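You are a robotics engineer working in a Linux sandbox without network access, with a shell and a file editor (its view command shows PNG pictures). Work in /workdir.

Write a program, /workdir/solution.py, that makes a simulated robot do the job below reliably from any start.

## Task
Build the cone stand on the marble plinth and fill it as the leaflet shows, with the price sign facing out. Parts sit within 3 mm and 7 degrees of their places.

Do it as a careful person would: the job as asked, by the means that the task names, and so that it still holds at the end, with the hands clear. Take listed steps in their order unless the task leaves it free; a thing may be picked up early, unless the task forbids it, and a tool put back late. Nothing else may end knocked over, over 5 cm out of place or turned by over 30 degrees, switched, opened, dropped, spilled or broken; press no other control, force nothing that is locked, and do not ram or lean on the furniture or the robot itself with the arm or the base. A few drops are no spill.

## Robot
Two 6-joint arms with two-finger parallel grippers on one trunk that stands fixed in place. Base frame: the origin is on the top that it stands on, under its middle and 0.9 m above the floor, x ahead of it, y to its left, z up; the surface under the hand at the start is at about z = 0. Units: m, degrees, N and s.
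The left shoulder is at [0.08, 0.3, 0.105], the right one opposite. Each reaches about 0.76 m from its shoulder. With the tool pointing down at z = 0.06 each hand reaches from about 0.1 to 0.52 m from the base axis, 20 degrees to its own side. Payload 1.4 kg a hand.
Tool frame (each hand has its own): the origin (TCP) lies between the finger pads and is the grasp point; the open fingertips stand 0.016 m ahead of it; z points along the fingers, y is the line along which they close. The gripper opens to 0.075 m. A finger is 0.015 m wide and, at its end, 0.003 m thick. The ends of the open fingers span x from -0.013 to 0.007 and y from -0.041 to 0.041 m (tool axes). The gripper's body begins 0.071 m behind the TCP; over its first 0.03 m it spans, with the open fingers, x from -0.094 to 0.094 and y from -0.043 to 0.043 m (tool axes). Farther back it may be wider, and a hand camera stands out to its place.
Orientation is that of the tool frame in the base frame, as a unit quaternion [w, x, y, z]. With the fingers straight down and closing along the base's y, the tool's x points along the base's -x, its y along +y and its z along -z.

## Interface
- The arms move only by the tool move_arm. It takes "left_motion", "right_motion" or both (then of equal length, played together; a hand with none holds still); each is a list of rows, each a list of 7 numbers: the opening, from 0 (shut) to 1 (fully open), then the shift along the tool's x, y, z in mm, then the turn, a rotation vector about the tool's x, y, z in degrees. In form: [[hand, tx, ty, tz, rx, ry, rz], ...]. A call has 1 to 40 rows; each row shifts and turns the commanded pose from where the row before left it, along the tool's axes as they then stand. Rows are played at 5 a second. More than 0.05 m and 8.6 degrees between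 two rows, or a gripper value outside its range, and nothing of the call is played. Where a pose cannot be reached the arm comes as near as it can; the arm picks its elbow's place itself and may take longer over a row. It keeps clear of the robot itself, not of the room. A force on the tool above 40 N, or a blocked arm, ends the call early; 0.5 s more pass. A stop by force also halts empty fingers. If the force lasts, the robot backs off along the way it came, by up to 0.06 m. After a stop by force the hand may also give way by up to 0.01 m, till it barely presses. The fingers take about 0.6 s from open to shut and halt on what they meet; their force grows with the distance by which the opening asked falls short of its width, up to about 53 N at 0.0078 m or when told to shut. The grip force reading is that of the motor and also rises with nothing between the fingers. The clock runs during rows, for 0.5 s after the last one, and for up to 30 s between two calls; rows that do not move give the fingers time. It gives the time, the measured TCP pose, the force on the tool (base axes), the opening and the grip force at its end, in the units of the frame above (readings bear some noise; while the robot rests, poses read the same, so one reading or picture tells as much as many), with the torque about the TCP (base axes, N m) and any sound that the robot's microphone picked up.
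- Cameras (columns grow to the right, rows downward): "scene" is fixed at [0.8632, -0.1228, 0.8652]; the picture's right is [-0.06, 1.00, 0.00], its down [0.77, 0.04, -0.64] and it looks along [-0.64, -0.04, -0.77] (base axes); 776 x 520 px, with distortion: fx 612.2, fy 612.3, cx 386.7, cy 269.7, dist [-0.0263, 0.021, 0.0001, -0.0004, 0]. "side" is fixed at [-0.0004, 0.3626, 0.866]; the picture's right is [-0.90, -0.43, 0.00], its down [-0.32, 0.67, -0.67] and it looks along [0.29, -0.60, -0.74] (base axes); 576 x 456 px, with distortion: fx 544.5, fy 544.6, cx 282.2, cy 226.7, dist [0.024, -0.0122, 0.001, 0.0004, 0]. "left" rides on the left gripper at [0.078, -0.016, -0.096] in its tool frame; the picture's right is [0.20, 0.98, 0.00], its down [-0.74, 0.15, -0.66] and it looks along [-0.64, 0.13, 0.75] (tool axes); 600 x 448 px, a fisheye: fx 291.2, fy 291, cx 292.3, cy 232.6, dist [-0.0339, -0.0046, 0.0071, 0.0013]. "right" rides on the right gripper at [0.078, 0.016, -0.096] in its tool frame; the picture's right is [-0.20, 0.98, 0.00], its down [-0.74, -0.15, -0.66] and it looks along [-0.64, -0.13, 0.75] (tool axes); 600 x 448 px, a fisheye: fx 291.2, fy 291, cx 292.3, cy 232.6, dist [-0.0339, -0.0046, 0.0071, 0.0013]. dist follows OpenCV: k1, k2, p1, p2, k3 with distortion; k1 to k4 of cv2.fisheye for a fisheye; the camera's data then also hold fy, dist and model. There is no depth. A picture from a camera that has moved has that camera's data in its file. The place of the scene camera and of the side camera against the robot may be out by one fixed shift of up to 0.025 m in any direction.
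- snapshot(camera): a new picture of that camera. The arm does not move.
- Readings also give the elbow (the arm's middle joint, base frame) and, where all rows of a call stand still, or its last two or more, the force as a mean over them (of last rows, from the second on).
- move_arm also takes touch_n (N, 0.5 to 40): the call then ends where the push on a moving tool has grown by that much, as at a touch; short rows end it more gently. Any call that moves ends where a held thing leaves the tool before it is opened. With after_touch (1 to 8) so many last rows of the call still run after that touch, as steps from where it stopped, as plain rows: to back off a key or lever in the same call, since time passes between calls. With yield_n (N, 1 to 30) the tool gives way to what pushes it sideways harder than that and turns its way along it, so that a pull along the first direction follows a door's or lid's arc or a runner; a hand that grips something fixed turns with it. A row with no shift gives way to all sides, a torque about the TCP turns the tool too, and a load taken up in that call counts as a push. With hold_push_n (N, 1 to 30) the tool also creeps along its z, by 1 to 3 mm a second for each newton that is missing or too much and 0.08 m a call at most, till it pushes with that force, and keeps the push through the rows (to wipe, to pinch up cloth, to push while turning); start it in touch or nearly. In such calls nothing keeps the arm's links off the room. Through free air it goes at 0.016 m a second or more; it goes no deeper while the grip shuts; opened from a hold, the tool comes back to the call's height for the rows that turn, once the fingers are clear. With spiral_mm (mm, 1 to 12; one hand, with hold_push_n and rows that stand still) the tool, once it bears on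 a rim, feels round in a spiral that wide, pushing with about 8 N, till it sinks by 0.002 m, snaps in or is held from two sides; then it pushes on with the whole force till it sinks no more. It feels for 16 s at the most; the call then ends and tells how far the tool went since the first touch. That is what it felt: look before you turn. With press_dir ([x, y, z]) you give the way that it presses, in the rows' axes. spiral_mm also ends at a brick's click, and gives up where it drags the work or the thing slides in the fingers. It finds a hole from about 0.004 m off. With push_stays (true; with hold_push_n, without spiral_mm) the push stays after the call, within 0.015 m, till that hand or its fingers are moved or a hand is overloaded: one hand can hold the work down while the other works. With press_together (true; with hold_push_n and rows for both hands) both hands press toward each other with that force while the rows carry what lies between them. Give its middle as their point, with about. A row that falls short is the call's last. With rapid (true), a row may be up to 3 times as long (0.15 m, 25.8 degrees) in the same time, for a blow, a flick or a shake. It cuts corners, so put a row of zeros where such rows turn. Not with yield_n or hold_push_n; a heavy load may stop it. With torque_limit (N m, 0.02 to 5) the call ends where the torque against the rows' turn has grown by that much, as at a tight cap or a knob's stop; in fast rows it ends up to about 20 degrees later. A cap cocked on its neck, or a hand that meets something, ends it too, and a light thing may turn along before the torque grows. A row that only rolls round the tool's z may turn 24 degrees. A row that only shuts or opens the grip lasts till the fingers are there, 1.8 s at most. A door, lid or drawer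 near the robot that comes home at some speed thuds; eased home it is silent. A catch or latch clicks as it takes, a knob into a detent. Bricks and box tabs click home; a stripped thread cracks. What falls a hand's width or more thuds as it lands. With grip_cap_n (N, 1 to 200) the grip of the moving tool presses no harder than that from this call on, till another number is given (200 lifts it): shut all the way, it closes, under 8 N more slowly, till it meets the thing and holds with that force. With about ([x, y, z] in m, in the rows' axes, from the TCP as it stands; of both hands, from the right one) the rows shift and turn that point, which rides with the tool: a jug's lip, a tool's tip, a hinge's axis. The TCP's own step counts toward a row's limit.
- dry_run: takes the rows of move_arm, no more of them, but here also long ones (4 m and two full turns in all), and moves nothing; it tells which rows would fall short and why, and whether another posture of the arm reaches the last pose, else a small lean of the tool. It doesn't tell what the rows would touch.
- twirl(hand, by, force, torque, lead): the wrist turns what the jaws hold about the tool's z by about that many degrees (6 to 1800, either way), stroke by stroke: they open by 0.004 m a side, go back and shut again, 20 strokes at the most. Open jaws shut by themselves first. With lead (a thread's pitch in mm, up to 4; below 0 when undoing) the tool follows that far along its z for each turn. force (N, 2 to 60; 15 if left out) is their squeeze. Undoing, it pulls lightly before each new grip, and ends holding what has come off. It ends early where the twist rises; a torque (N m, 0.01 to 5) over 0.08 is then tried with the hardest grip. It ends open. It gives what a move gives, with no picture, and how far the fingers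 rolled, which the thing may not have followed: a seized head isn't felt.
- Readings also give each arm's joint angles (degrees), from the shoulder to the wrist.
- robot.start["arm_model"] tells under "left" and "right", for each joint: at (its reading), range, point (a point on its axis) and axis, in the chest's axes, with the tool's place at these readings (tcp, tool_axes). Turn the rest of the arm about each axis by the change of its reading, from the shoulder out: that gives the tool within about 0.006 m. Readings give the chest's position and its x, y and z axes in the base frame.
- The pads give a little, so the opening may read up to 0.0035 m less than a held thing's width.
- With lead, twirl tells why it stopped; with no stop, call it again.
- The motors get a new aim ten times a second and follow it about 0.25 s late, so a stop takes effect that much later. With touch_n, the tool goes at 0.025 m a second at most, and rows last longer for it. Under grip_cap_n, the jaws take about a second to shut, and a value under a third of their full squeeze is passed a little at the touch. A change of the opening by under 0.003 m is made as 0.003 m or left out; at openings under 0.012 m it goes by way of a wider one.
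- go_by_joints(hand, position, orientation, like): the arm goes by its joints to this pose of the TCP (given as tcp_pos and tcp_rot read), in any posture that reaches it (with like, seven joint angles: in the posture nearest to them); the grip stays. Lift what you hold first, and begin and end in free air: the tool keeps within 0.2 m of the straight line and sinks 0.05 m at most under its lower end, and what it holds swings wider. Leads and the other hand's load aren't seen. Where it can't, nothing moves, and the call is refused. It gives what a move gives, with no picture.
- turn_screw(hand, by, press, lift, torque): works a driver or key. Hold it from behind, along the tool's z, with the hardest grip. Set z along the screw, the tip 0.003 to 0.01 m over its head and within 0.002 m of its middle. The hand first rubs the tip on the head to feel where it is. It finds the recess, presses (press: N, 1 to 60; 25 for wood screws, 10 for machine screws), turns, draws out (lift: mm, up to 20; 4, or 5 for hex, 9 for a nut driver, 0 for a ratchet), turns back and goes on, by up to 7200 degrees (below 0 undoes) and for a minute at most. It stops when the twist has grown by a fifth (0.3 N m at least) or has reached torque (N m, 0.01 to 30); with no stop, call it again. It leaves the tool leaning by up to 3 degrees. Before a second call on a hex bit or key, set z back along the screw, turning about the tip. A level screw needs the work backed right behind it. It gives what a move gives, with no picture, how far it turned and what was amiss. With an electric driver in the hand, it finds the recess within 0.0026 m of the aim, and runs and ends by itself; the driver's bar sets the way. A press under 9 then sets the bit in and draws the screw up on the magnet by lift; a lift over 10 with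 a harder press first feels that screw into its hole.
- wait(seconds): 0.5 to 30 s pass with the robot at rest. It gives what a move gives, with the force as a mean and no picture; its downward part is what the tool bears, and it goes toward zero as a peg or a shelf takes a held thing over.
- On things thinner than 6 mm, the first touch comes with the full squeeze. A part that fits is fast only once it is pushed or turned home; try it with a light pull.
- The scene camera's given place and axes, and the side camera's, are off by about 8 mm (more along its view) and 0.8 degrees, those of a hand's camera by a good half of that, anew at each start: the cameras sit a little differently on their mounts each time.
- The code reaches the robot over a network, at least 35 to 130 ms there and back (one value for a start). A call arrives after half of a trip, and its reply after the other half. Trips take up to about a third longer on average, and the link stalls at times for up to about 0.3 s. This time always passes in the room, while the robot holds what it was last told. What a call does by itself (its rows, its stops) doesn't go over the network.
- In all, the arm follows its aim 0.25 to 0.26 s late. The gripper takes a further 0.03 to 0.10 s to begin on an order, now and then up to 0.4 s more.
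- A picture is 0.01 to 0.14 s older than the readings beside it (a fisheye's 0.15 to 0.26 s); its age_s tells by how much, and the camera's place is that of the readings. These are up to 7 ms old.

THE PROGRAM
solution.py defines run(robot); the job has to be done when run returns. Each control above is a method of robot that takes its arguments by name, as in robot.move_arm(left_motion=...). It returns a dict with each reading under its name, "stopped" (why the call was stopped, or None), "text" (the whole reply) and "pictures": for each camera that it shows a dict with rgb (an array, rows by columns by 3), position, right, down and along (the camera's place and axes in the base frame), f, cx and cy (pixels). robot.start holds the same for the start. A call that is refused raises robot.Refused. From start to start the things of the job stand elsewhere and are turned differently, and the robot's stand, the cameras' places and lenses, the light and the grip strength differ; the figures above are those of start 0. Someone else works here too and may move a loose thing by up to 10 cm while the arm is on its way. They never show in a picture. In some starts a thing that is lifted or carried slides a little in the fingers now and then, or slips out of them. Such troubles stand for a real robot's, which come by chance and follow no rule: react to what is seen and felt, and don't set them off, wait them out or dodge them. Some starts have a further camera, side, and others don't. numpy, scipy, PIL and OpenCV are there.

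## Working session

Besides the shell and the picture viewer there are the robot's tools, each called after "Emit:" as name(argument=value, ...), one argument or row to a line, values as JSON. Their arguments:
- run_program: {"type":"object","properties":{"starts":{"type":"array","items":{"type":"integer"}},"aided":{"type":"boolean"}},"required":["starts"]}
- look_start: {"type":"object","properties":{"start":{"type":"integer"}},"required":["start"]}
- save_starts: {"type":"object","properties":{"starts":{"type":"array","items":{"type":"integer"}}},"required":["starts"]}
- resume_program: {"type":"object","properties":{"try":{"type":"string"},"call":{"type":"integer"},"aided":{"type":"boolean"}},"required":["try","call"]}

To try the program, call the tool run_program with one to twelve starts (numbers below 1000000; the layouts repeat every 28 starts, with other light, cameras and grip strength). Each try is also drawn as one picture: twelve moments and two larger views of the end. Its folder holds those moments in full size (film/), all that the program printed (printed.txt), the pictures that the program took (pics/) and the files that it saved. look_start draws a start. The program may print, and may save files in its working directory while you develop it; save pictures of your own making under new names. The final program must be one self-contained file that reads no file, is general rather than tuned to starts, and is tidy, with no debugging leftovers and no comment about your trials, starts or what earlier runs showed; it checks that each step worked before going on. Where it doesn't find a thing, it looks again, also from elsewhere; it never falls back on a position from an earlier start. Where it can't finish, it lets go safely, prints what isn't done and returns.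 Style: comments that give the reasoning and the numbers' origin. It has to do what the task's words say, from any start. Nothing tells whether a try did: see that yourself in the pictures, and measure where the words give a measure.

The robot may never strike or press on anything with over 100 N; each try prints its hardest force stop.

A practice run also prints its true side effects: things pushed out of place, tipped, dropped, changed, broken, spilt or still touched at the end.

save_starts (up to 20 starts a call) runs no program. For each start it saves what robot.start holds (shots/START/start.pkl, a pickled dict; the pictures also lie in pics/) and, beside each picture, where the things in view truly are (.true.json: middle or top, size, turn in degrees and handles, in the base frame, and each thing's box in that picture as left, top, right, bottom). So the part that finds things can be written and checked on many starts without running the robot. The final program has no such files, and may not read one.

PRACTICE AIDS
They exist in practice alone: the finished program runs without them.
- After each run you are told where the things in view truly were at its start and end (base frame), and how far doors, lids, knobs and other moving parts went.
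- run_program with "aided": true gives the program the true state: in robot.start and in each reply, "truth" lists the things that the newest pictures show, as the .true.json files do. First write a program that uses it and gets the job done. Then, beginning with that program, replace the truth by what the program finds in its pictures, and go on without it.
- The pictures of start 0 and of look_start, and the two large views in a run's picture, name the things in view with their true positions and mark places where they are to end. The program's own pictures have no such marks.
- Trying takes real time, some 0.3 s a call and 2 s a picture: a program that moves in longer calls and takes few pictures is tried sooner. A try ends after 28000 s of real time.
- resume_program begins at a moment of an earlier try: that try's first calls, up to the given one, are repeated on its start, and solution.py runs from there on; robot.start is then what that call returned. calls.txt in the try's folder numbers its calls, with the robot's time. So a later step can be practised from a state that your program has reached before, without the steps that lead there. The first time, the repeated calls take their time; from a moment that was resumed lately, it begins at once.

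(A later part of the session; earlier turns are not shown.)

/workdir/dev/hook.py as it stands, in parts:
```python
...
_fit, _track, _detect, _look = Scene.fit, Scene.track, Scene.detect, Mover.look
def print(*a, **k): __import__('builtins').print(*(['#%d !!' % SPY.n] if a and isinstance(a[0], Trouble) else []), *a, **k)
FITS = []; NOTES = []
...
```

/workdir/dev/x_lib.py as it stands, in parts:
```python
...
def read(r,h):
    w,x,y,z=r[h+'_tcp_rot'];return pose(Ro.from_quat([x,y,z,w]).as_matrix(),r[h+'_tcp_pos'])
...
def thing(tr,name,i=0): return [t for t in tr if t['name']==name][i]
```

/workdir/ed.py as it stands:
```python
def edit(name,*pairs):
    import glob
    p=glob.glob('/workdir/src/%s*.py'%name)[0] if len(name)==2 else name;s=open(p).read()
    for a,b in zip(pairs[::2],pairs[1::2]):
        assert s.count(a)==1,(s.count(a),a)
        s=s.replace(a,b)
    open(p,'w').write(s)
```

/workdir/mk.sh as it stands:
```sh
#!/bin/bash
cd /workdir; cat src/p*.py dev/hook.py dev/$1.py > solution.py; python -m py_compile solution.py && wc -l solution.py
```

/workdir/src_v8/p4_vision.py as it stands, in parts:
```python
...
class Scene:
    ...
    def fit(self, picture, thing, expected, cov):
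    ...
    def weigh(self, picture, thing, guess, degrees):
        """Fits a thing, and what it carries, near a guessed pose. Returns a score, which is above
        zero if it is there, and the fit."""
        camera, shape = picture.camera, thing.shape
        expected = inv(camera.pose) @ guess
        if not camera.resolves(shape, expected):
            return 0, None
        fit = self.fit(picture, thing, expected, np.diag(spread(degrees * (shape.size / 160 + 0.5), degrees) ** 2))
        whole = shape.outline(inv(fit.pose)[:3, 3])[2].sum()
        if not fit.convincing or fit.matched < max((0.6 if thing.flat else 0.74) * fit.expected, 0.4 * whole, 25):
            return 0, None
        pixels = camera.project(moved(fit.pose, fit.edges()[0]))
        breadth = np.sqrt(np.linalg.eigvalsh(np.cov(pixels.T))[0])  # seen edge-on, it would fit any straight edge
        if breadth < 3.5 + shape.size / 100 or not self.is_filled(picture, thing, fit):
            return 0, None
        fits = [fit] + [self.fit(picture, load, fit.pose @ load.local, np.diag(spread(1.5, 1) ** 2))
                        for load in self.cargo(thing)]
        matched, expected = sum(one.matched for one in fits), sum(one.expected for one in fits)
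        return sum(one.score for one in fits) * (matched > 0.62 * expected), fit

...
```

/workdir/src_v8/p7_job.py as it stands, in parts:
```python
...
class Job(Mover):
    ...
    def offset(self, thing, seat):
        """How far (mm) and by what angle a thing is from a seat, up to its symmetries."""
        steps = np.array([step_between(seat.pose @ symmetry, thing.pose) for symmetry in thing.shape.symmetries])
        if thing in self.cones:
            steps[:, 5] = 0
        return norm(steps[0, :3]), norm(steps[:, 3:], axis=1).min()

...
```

```bash
cd /workdir && cat > chk.py <<'EOF'
import sys, re, numpy as np
# reads "truly, at the end" lines from stdin and measures every part against its place on the plinth
for line in sys.stdin:
    if not line.strip(): continue
    tag, _, rest = line.partition(' ')
    it = [(n.strip().split(': ')[-1], np.array([float(x), float(y), float(z)]) * 1000, float(t)) for n, x, y, z, t in
          re.findall(r'([a-z ]+) middle \[([-\d.]+), ([-\d.]+), ([-\d.]+)\], turned ([-\d.]+)', rest)]
    P = [i for i in it if 'plinth' in i[0]][0]
    best = None
    for dy in np.arange(-0.5, 0.51, 0.1):
        a = np.radians(P[2] + dy); R = np.array([[np.cos(a), np.sin(a)], [-np.sin(a), np.cos(a)]]); out = []
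        for n, p, t in it:
            l = np.r_[R @ (p - P[1])[:2], p[2]]
            if 'upright' in n: g, da = (np.sign(l[0]) * 115, 14, 52.2), (t - P[2] - 90 + 90) % 180 - 90
            elif 'shelf' in n: g, da = (0, 14, 82), (t - P[2] + 90) % 180 - 90
            elif 'sign' in n: g, da = (0, -40, 34.2), (t - P[2] + 180) % 360 - 180
            elif 'snack' in n: g, da = ({'r': -68, 'y': 0, 'g': 68}[n[0]], 14, 75), 0
            else: continue
            out.append((n.split()[0][:5], np.linalg.norm(l - g), da))
        if best is None or sum(o[1] ** 2 for o in out) < sum(o[1] ** 2 for o in best): best = out
    print(tag, len(best), 'max %.1f mm %.0f deg |' % (max(o[1] for o in best), max(abs(o[2]) for o in best)), ' '.join('%s %.1f' % o[:2] for o in best))
EOF
python chk.py <<'EOF'
2240 marble plinth middle [0.265, -0.119, 0.011], turned -13.0 degrees; pink upright middle [0.38, -0.133, 0.052], turned 77.0 degrees; pink upright middle [0.157, -0.079, 0.052], turned 77.0 degrees; white holed shelf middle [0.268, -0.106, 0.082], turned -13.0 degrees; price sign middle [0.256, -0.158, 0.034], turned -14.0 degrees; red snack cone middle [0.202, -0.091, 0.075], turned 146.0 degrees; yellow snack cone middle [0.267, -0.106, 0.075], turned -14.0 degrees; green snack cone middle [0.334, -0.121, 0.075], turned 122.0 degrees
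2241 marble plinth middle [0.283, -0.149, 0.011], turned -95.0 degrees; pink upright middle [0.287, -0.265, 0.052], turned -5.0 degrees; pink upright middle [0.307, -0.036, 0.052], turned -5.0 degrees; white holed shelf middle [0.296, -0.15, 0.082], turned 85.0 degrees; price sign middle [0.244, -0.145, 0.034], turned -95.0 degrees; red snack cone middle [0.303, -0.084, 0.075], turned 11.0 degrees; yellow snack cone middle [0.296, -0.15, 0.075], turned 55.0 degrees; green snack cone middle [0.291, -0.22, 0.075], turned 130.0 degrees
2245 marble plinth middle [0.211, -0.15, 0.011], turned -94.0 degrees; pink upright middle [0.218, -0.266, 0.052], turned -4.0 degrees; pink upright middle [0.233, -0.036, 0.052], turned -4.0 degrees; white holed shelf middle [0.226, -0.151, 0.082], turned 86.0 degrees; price sign middle [0.172, -0.147, 0.034], turned -95.0 degrees; red snack cone middle [0.231, -0.085, 0.075], turned -34.0 degrees; yellow snack cone middle [0.224, -0.152, 0.075], turned 71.0 degrees; green snack cone middle [0.22, -0.219, 0.075], turned 101.0 degrees
2249 marble plinth middle [0.27, -0.095, 0.011], turned 169.0 degrees; pink upright middle [0.154, -0.087, 0.052], turned 79.0 degrees; pink upright middle [0.38, -0.13, 0.052], turned 79.0 degrees; white holed shelf middle [0.268, -0.108, 0.082], turned -11.0 degrees; price sign middle [0.277, -0.055, 0.034], turned 170.0 degrees; red snack cone middle [0.334, -0.12, 0.075], turned 170.0 degrees; yellow snack cone middle [0.268, -0.109, 0.075], turned 49.0 degrees; green snack cone middle [0.199, -0.096, 0.075], turned 34.0 degrees
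2251 marble plinth middle [0.216, -0.12, 0.011], turned -1.0 degrees; pink upright middle [0.101, -0.105, 0.052], turned 89.0 degrees; pink upright middle [0.331, -0.108, 0.052], turned 90.0 degrees; white holed shelf middle [0.216, -0.106, 0.082], turned -1.0 degrees; price sign middle [0.215, -0.16, 0.034], turned -1.0 degrees; red snack cone middle [0.147, -0.106, 0.075], turned 134.0 degrees; yellow snack cone middle [0.217, -0.107, 0.075], turned 2.0 degrees; green snack cone middle [0.284, -0.107, 0.075], turned -149.0 degrees
2253 marble plinth middle [0.271, -0.113, 0.011], turned -25.0 degrees; pink upright middle [0.381, -0.149, 0.052], turned 65.0 degrees; pink upright middle [0.172, -0.051, 0.052], turned 65.0 degrees; white holed shelf middle [0.277, -0.1, 0.082], turned -25.0 degrees; price sign middle [0.253, -0.149, 0.034], turned -25.0 degrees; red snack cone middle [0.216, -0.072, 0.075], turned -25.0 degrees; yellow snack cone middle [0.277, -0.099, 0.075], turned -10.0 degrees; green snack cone middle [0.338, -0.13, 0.075], turned -41.0 degrees
2254 marble plinth middle [0.216, -0.107, 0.011], turned 2.0 degrees; pink upright middle [0.33, -0.088, 0.052], turned 92.0 degrees; pink upright middle [0.101, -0.098, 0.052], turned 92.0 degrees; white holed shelf middle [0.216, -0.093, 0.082], turned 3.0 degrees; price sign middle [0.218, -0.147, 0.034], turned 2.0 degrees; red snack cone middle [0.148, -0.096, 0.075], turned -12.0 degrees; yellow snack cone middle [0.215, -0.094, 0.075], turned -28.0 degrees; green snack cone middle [0.283, -0.092, 0.075], turned -24.0 degrees
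2260 marble plinth middle [0.269, -0.136, 0.011], turned 177.0 degrees; pink upright middle [0.384, -0.156, 0.052], turned 87.0 degrees; pink upright middle [0.154, -0.145, 0.052], turned 87.0 degrees; white holed shelf middle [0.269, -0.15, 0.082], turned -3.0 degrees; price sign middle [0.271, -0.096, 0.034], turned 177.0 degrees; red snack cone middle [0.336, -0.155, 0.075], turned 116.0 degrees; yellow snack cone middle [0.27, -0.15, 0.075], turned 120.0 degrees; green snack cone middle [0.201, -0.146, 0.075], turned 162.0 degrees
EOF
for d in runs/018_*; do echo == $d; grep -h "!!\|PLACE.*stopover\|sits.*False\|TEXT" $d/printed.txt | cut -c1-220; grep -o "^#[0-9]* \|DET\[[^]]*\][^]]*\]" $d/printed.txt | grep -B1 DET | grep -v '^--' | tr '\n' ' ' | cut -c1-1200; echo; done
```

```text
2240 7 max 1.4 mm 1 deg | pink 1.0 pink 0.7 white 0.7 price 0.3 red 1.4 yello 1.4 green 0.4
2241 7 max 2.0 mm 0 deg | pink 0.4 pink 0.4 white 1.0 price 1.0 red 1.5 yello 1.0 green 2.0
2245 7 max 2.2 mm 1 deg | pink 1.3 pink 0.4 white 1.0 price 0.9 red 2.2 yello 1.4 green 0.2
2249 7 max 1.6 mm 1 deg | pink 0.7 pink 0.5 white 1.0 price 0.8 red 1.3 yello 0.6 green 1.6
2251 7 max 1.4 mm 1 deg | pink 0.5 pink 0.6 white 0.2 price 0.5 red 1.4 yello 1.3 green 0.2
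2253 7 max 1.3 mm 0 deg | pink 0.4 pink 1.0 white 0.3 price 1.0 red 0.8 yello 1.3 green 0.9
2254 7 max 1.8 mm 1 deg | pink 0.6 pink 0.6 white 0.6 price 0.4 red 0.6 yello 1.1 green 1.8
2260 7 max 1.7 mm 0 deg | pink 0.9 pink 1.0 white 0.7 price 0.2 red 1.6 yello 1.7 green 0.8
== runs/018_start2240
#221 !! no good grasp brings the red cone on
#6  DET[pl [ 266.2 -129.3    0. ] 170/170] DET[cobo [449.  153.5  -0. ] 153/179] DET[le [ 536.1 -249.1    0. ] 152/160] DET[reco [357.6 237.1  24.9] 84/95] DET[yeco [320.5  37.5  30. ] 96/96] DET[grco [481.7  78.   25.1] 91/97] #17  DET[pabo [ 291.8 -460.5   -0. ] 49/63] #267  DET[boca [367.1 319.   -0. ] 35/35] 

== runs/018_start2241
#232 677s PLACE red cone stopover [ 258.5 -390.8   26.5] release 1.5
#7  DET[pl [ 281.8 -147.3    0. ] 166/170] DET[pabo [ 268.1 -442.3   -0. ] 93/115] DET[cobo [387.4 157.8  -0. ] 146/177] DET[yeco [360.3 281.7  25.8] 81/95] #9  DET[le [ 525.  -227.6    0. ] 121/136] DET[reco [454.   58.3  18.4] 59/64] DET[grco [302.8  52.6  24.2] 79/84] #177  DET[boca [391.6 307.6  -0. ] 36/37] 

== runs/018_start2245
#191 613s PLACE yellow cone stopover [388.2 -96.9  16.5] release 1.5
   #242 TEXT ["right hand out of reach, approached as far as the arm can: row 4 (row 4: the arm would meet the robot's body; short by 0.006 m and 0.0 degrees)"]
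#250 778s sits yellow cone False [-1.   0.5 -4.2 -0.5 -1.4 -0. ]
#250 !! the yellow cone has not stayed in its place
#268 849s PLACE red cone stopover [359.5 -66.8  16.5] release 1.5
#338 1043s PLACE green cone stopover [340.2 -62.1  16.5] release 1.5
#7  DET[cobo [386.  138.2  -0. ] 155/171] DET[le [ 520.7 -252.2    0. ] 118/118] DET[reco [268.4  95.6  27.2] 93/97] DET[grco [466.9  50.1  25.2] 88/95] #10  DET[yeco [349.  227.8  23.7] 64/69] #19  DET[pl [ 209.4 -154.2    0. ] 157/169] #23  DET[pabo [ 279.3 -460.1   -0. ] 86/106] #46  DET[boca [376.1 320.7  -0. ] 39/40] 

== runs/018_start2249
#317 921s PLACE price sign stopover [ 215.4 -544.3   36.1] release 0
#343 !! the price sign is no longer where it was
#6  DET[pabo [ 267.4 -484.1    0. ] 52/71] DET[le [ 508.  -258.9    0. ] 133/139] #11  DET[yeco [488.8  34.   29.6] 90/95] #16  DET[pl [273.6 -96.9   0. ] 148/149] DET[cobo [386.6 146.7  -0. ] 96/107] DET[reco [295.7  73.9  30.1] 85/95] #26  DET[grco [408.9 257.5  26.1] 89/95] #263  DET[boca [378.7 316.3  -0. ] 40/40] #341  DET[prsi [ 213.9 -545.7   36.3] 52/55] 

== runs/018_start2251
   #232 TEXT ["left hand out of reach, approached as far as the arm can: row 4 (row 4: the arm would meet the robot's body; short by 0.004 m and 0.0 degrees)"]
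#235 !! the left hand is held up: out of reach
#255 !! the green cone or its seat is not where it should be
#6  DET[cobo [395.6 131.   -0. ] 144/164] DET[le [ 540.8 -270.8    0. ] 153/160] DET[yeco [453.2  40.2  27.7] 93/96] DET[grco [397.7 230.9  16.4] 69/84] #9  DET[reco [263.5 101.   28.5] 88/96] #14  DET[pabo [ 295.4 -475.2    0. ] 85/105] #21  DET[pl [ 217.9 -123.6   -0. ] 165/165] #41  DET[boca [383.7 310.9  -0. ] 30/40] #222  DET[reco [154.  155.7  16.7] 89/100] 

== runs/018_start2253
#189 584s PLACE yellow cone stopover [200.9 139.7  16.5] release 1.5
#260 767s PLACE red cone stopover [194.8 152.1  16.5] release 1.5
#7  DET[pl [ 259.1 -106.3    0. ] 140/167] DET[pabo [ 302.5 -407.2   -0. ] 92/120] DET[cobo [399.9 177.2   0. ] 151/176] #9  DET[le [ 532.5 -189.6    0. ] 115/134] DET[grco [389.9 104.   27.9] 81/91] #12  DET[reco [547.8  79.6  18.7] 87/101] #14  DET[yeco [341.1 291.7  21.4] 70/79] #182  DET[boca [373.7 311.9  -0. ] 40/40] 

== runs/018_start2254
#242 728s PLACE red cone stopover [176.8 124.6  16.5] release 1.5
#7  DET[pabo [ 291.1 -472.8   -0. ] 62/85] DET[le [ 545.5 -258.2    0. ] 144/145] DET[reco [517.6 229.4  16.6] 76/90] #13  DET[cobo [407.9 133.6  -0. ] 138/150] DET[grco [363.3  73.6  24.1] 69/76] DET[boca [379.9 309.7  -0. ] 40/40] #21  DET[pl [ 213.  -110.7    0. ] 147/164] #28  DET[yeco [279.2 226.5  28. ] 62/62] 

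== runs/018_start2260
   #204 TEXT ['stopped in row 7 (right hand): the held thing left the tool; the commanded pose is now the measured one']
#205 !! the yellow cone slipped out of the fingers
#308 881s PLACE green cone stopover [327.5  43.   26.5] release 1.5
#374 1062s PLACE price sign stopover [ 194.1 -528.7   36.1] release 0
#7  DET[pabo [ 302.7 -460.8   -0. ] 72/85] DET[le [ 558.9 -256.5    0. ] 148/155] #12  DET[pl [ 273.7 -144.5    0. ] 167/170] DET[reco [436.6 -22.9  26.7] 91/95] DET[yeco [284.7 -22.5  24.9] 81/83] #14  DET[cobo [372.4 123.9  -0. ] 147/155] DET[grco [559.5 123.3  27.6] 78/105] #36  DET[boca [374.2 310.1  -0. ] 35/40] #211  DET[yeco [232.4 -62.1  19.4] 82/98] #398  DET[boca [ 189.9 -726.9   -0. ] 24/36] 
```

View /workdir/runs/018_start2260/film.png

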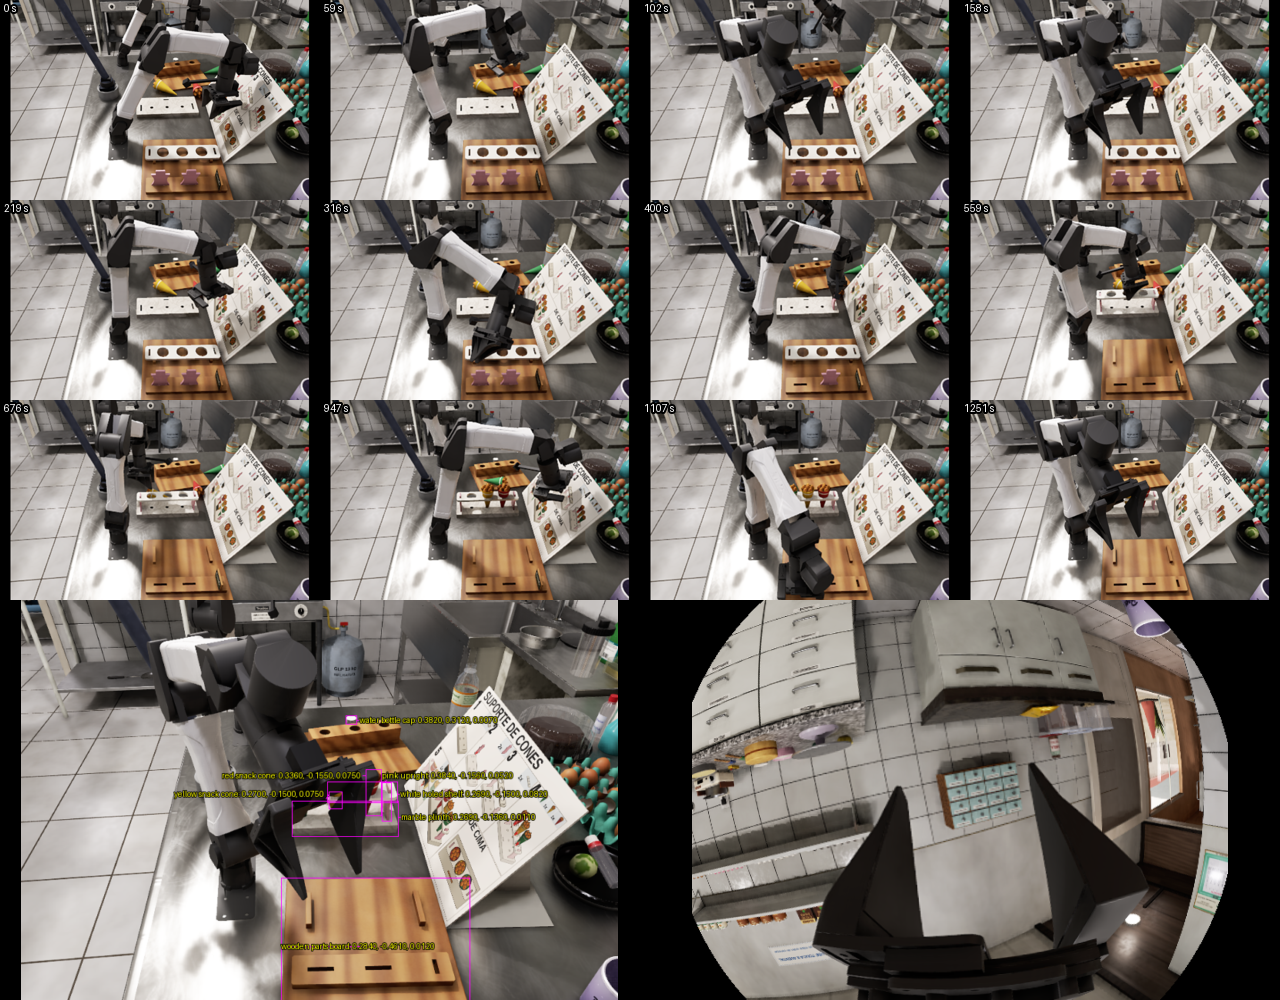

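```bash
cd /workdir && awk -F'[# ]' '$2>=212 && $2<=275' runs/018_start2251/printed.txt | cut -c1-230; echo; awk -F'[# ]' '$2>=315 && $2<=352' runs/018_start2249/printed.txt | cut -c1-230
```

```text
#215 676s look l pl+103/109(0) reco-0/97(0)>0/97(0)>0/97(0)
#218 690s look s pl+65/69(1) reco-0/97(0)>0/96(0) grco-7/104(6)>36/101(593)
#222 709s look l pl+77/79(1) reco-0/96(0)>0/96(0) DET[reco [154.  155.7  16.7] 89/100]
#224 714s look l pl+98/99(1) reco+86/96(1)>5/100(45851)
#226 724s look l pl+35/36(1) reco+91/92(2)>3/87(4528)
#226 724s plan red cone 0.7 left direct 1s
#226 724s PICK red cone left at [154.1 155.8  17. ] grasp [ 2.9  0.  34.8] y [-0. -1. -0.] z [-1.   0.  -0.3] w 55.0 tool z [ 0.1 -0.2 -1. ] lift 28
#231 747s look l pl+99/104(3) reco+90/94(1)>5/93(17253)
#235 !! the left hand is held up: out of reach
#238 768s look l pl+63/68(2) grco+6/92(9)>85/93(1342)
#238 768s plan green cone 7.5 left direct 1s
#238 768s PICK green cone left at [378.7 231.7  29.7] grasp [10.8  0.  50.2] y [0. 1. 0.] z [-0.9  0.  -0.5] w 56.0 tool z [ 0.3 -0.6 -0.7] lift 40
#241 777s look l pl+22/22(2) grco+65/86(11)
#243 779s look l pl+21/21(0) grco+63/76(5)
#248 784s look l grco+69/82(8)
#251 790s look l grco-23/77(14)>24/79(10)>14/81(12)>1/63(9365) local [-36.7   0.   38.5] | slid [ 0.  0.  0.  0. -0.  0.] sd [1.1 1.1 1.2 1.8 1.8 2. ]
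#251 790s   held gap 54.2 grip 10
#251 790s plan green cone 0.1 left direct 1s
#251 790s PLACE green cone goal [ 279.8 -107.5   73.2] release 1.5
#254 804s look l pl+56/59(3) grco-30/77(8)>49/77(14)>14/78(8)>23/85(20) | slid [ 0.  0.  0.  0. -0.  0.] sd [1.3 1.3 1.5 2.  2.  2.1] at [ 1.1  1.  88.8  0.4 -0.3  0.3]
#255 !! the green cone or its seat is not where it should be
#258 816s look r pl+44/46(1) yeco?13/30(4)>19/32(22) grco+71/82(27)>76/84(27) | slid [ 4.5  0.6 -1.3  0.3 -7.   0.4] sd [0.6 0.6 0.8 0.3 0.3 2.4] at [-3.9 -5.1 86.4 -5.3  3.8 -0.1]
#258 816s plan green cone 0.6 left direct 1s
#258 816s PLACE green cone goal [ 279.7 -107.3   73.2] release 1.5
#262 828s look l pl+55/59(2) grco+14/23(3) | slid [ 3.9 -0.3 -4.4  0.3 -6.   0.5] sd [0.9 0.7 1.  0.7 0.8 2.5] at [ 1.1  1.1 85.   1.5 -0.2  0.5]
#265 831s look l pl+60/62(5) grco+19/23(1) | slid [ 4.2 -0.3 -4.8  0.3 -5.8  0.5] sd [0.8 0.7 0.8 0.7 0.7 2.5] at [-1.  -0.7 89.5  0.2 -0.2 -0.1]
#268 835s look l pl+52/63(1) grco+17/23(0) | slid [ 4.1 -0.5 -4.9  0.2 -5.8  0.4] sd [0.7 0.6 0.7 0.6 0.7 2.5] at [-0.  -0.8 32.6 -0.1 -0.1 -0.1]
#270 836s look l pl+49/60(1) grco+20/23(1) | slid [ 4.  -0.6 -4.9  0.2 -5.8  0.4] sd [0.7 0.6 0.6 0.6 0.6 2.5] at [-1.3  0.1 25.  -0.1  0.  -0.1]

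#317 921s look r prsi+24/25(1) local [ 3.  -0.2 16.7] | slid [ 0.  0.  0. -0.  0. -0.] sd [0.9 1.  1.  0.5 0.9 0.8]
#317 921s   held gap 4.9 grip 60
#317 921s plan price sign 3.9 right via 0s
#317 921s PLACE price sign stopover [ 215.4 -544.3   36.1] release 0
#319 930s look r pabo+85/92(2) prsi+22/24(0) | slid [ 0.2 -0.  -0.1 -0.  -0.6  0.2] sd [1.3 0.6 1.1 0.4 0.9 0.7]
#321 931s look r pabo+86/90(1) prsi+25/26(0) | slid [ 0.2 -0.1 -0.1  0.1 -0.6  0.3] sd [1.2 0.6 1.1 0.3 0.7 0.6]
#325 935s look r pabo+80/87(1) prsi+21/26(2) | slid [ 0.3 -0.1 -0.2  0.2 -0.6  0.3] sd [1.2 0.6 1.  0.3 0.7 0.5]
#330 942s   inserted to 0.9
#331 942s look r pabo+77/81(1) prsi+24/25(1) | slid [ 0.2 -0.1 -0.3  0.2 -0.2  0.2] sd [1.4 0.7 1.3 0.3 1.2 0.5]
#334 946s look r prsi+18/53(8)>24/48(21)>36/59(293)
#336 954s look r prsi+25/51(2060)>37/66(157)
#336 954s plan price sign 0.9 right direct 0s
#336 954s PICK price sign right at [ 209.7 -569.2   41.7] grasp [ 0.  0. 20.] y [1. 0. 0.] z [ 0.  0. -1.] w 57.0 tool z [ 0.  -0.1 -1. ] lift 28
#339 964s look r prsi+36/64(43)>38/61(103)
#341 966s look r prsi-15/66(4)>28/41(192)>29/53(193) DET[prsi [ 213.9 -545.7   36.3] 52/55]
#343 !! the price sign is no longer where it was
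#345 978s look r prsi+46/49(0)>40/67(48068)
#347 987s look r pl+50/51(0) prsi+81/88(8)>59/81(42701)
#347 987s plan price sign 0.9 right direct 0s
#347 987s PICK price sign right at [ 213.1 -544.7   36.8] grasp [ 0.  0. 20.] y [1. 0. 0.] z [ 0.  0. -1.] w 57.0 tool z [ 0. -0. -1.] lift 28
#350 994s look r prsi+23/25(2)>29/47(65344)
#352 996s look r prsi+44/51(1)>35/57(89415)
```

```bash
cd /workdir && awk -F'[# ]' '$2>=232 && $2<=258' runs/018_start2245/printed.txt | cut -c1-230; echo; grep -n "boca" runs/018_start2260/printed.txt | cut -c1-200 | head -40
```

```text
#232 732s look r pl+24/24(7) yeco+78/83(0) | slid [ 0.7  0.1 -1.4  0.  -0.1 -0.1] sd [0.4 0.4 0.3 0.2 0.3 2.1] at [ 0.9  1.4 33.5  0.3  0.4 -0.2]
#234 734s look r pl+39/39(9) yeco+76/83(0) | slid [ 0.8  0.1 -1.4  0.  -0.2 -0.1] sd [0.3 0.3 0.3 0.2 0.3 2.1] at [ 0.5  0.8 26.   0.2  0.5 -0.3]
#239 742s   inserted to -1.3
#240 742s look r pl?0/7(-1) yeco+62/76(1) | slid [ 0.8  0.1 -1.1  0.  -0.6 -0.1] sd [0.5 0.5 0.5 0.4 0.5 2.1] at [ 0.2 -0.3  0.2  0.  -0.1  0.2]
#243 746s look r seup+58/68(29)>63/67(34) yeco+67/83(4)
#246 766s look r pl+52/62(0) yeco+38/75(11)>53/71(47)
#248 774s look r pl+87/90(3) yeco+45/69(5)
#250 778s look r pl+70/75(1) yeco+47/62(1)
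#250 778s sits yellow cone False [-1.   0.5 -4.2 -0.5 -1.4 -0. ]
#250 !! the yellow cone has not stayed in its place
#255 805s look l pl+64/64(1) reco+84/91(4)
#255 805s plan red cone 6.0 right via 2s
#255 805s PICK red cone right at [273.  115.1  26.9] grasp [12.5  0.  20. ] y [-0. -1. -0.] z [-1.  0. -0.] w 44.0 tool z [ 0.1  0.5 -0.9] lift 40

12:#36 179s look l pl+41/41(3) cobo+126/138(4) DET[boca [374.2 310.1  -0. ] 35/40]
23:   pl [ 263.  -140.1    0.1] pabo [ 279.2 -464.3   -0. ] cobo [362.7 129.9  -0.1] le [ 531.5 -256.3   -0. ] sh [ 283.6 -414.3   28.4] fiup [ 284.5 -534.6   54.9] seup [ 194.8 -528.    54.7] prsi [ 
203:#398 1103s look r prsi+52/68(0) DET[boca [ 189.9 -726.9   -0. ] 24/36]
204:#402 1107s look r prsi+44/71(11) boca?15/37(1)>15/35(1)
205:#404 1109s look r prsi+41/71(16) boca?14/37(1)>14/36(1)
206:#407 1114s look r prsi+43/60(7) boca?19/39(1)>22/39(0) local [ 0.4 -0.1 21. ] | slid [-0.  0.  0. -0.  0.  0.] sd [1.  0.8 0.8 0.6 0.8 0.9]
229:   pl [ 262.7 -140.1    0.2] pabo [ 279.5 -464.8   -0.1] cobo [362.3 130.6  -0.1] le [ 531.5 -257.     0. ] sh [ 262.2 -154.3   82.4] fiup [ 146.7 -149.4   51. ] seup [ 377.  -158.9   52.8] prsi [
```

```bash
cd /workdir && export OMP_NUM_THREADS=1 OPENBLAS_NUM_THREADS=1 && python - <<'EOF'
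from ed import edit
edit('p7', """        if thing in self.cones:
            steps[:, 5] = 0
""", """        if thing in self.cones:  # it is round; and as it stands on its tip, it can only seem too low
            steps[:, 5], steps[:, 2] = 0, np.maximum(steps[:, 2], steps[:, 2] / 3)
""")
edit('p4', """        if not fit.convincing or fit.matched < max((0.6 if thing.flat else 0.74) * fit.expected, 0.4 * whole, 25):
""", """        share = 0.6 if thing.flat and shape.size > 100 else 0.74  # a small outline matches by chance more easily
        if not fit.convincing or fit.matched < max(share * fit.expected, 0.4 * whole, 25):
""")
s = open('dev/hook.py').read()
old = "def print(*a, **k): __import__('builtins').print(*(['#%d !!' % SPY.n] if a and isinstance(a[0], Trouble) else []), *a, **k)"
new = """NOTE_FILE = []
def print(*a, **k):
    P = __import__('builtins').print
    if not NOTE_FILE: NOTE_FILE.append(open('notes.txt', 'w'))
    bad = bool(a) and isinstance(a[0], Trouble)
    P(*(['#%d !!' % SPY.n] if bad else []), *a, file=NOTE_FILE[0], flush=True)
    if bad or (a and isinstance(a[0], str) and a[0].startswith(('The stand', 'Not in', 'real '))): P('#%d' % SPY.n, *a, flush=True)"""
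assert old in s
open('dev/hook.py', 'w').write(s.replace(old, new))
EOF
./mk.sh m3 && python -c "import solution" && grep -l printed.txt *.py
```

```text
2252 solution.py
t31.py
t39.py
```

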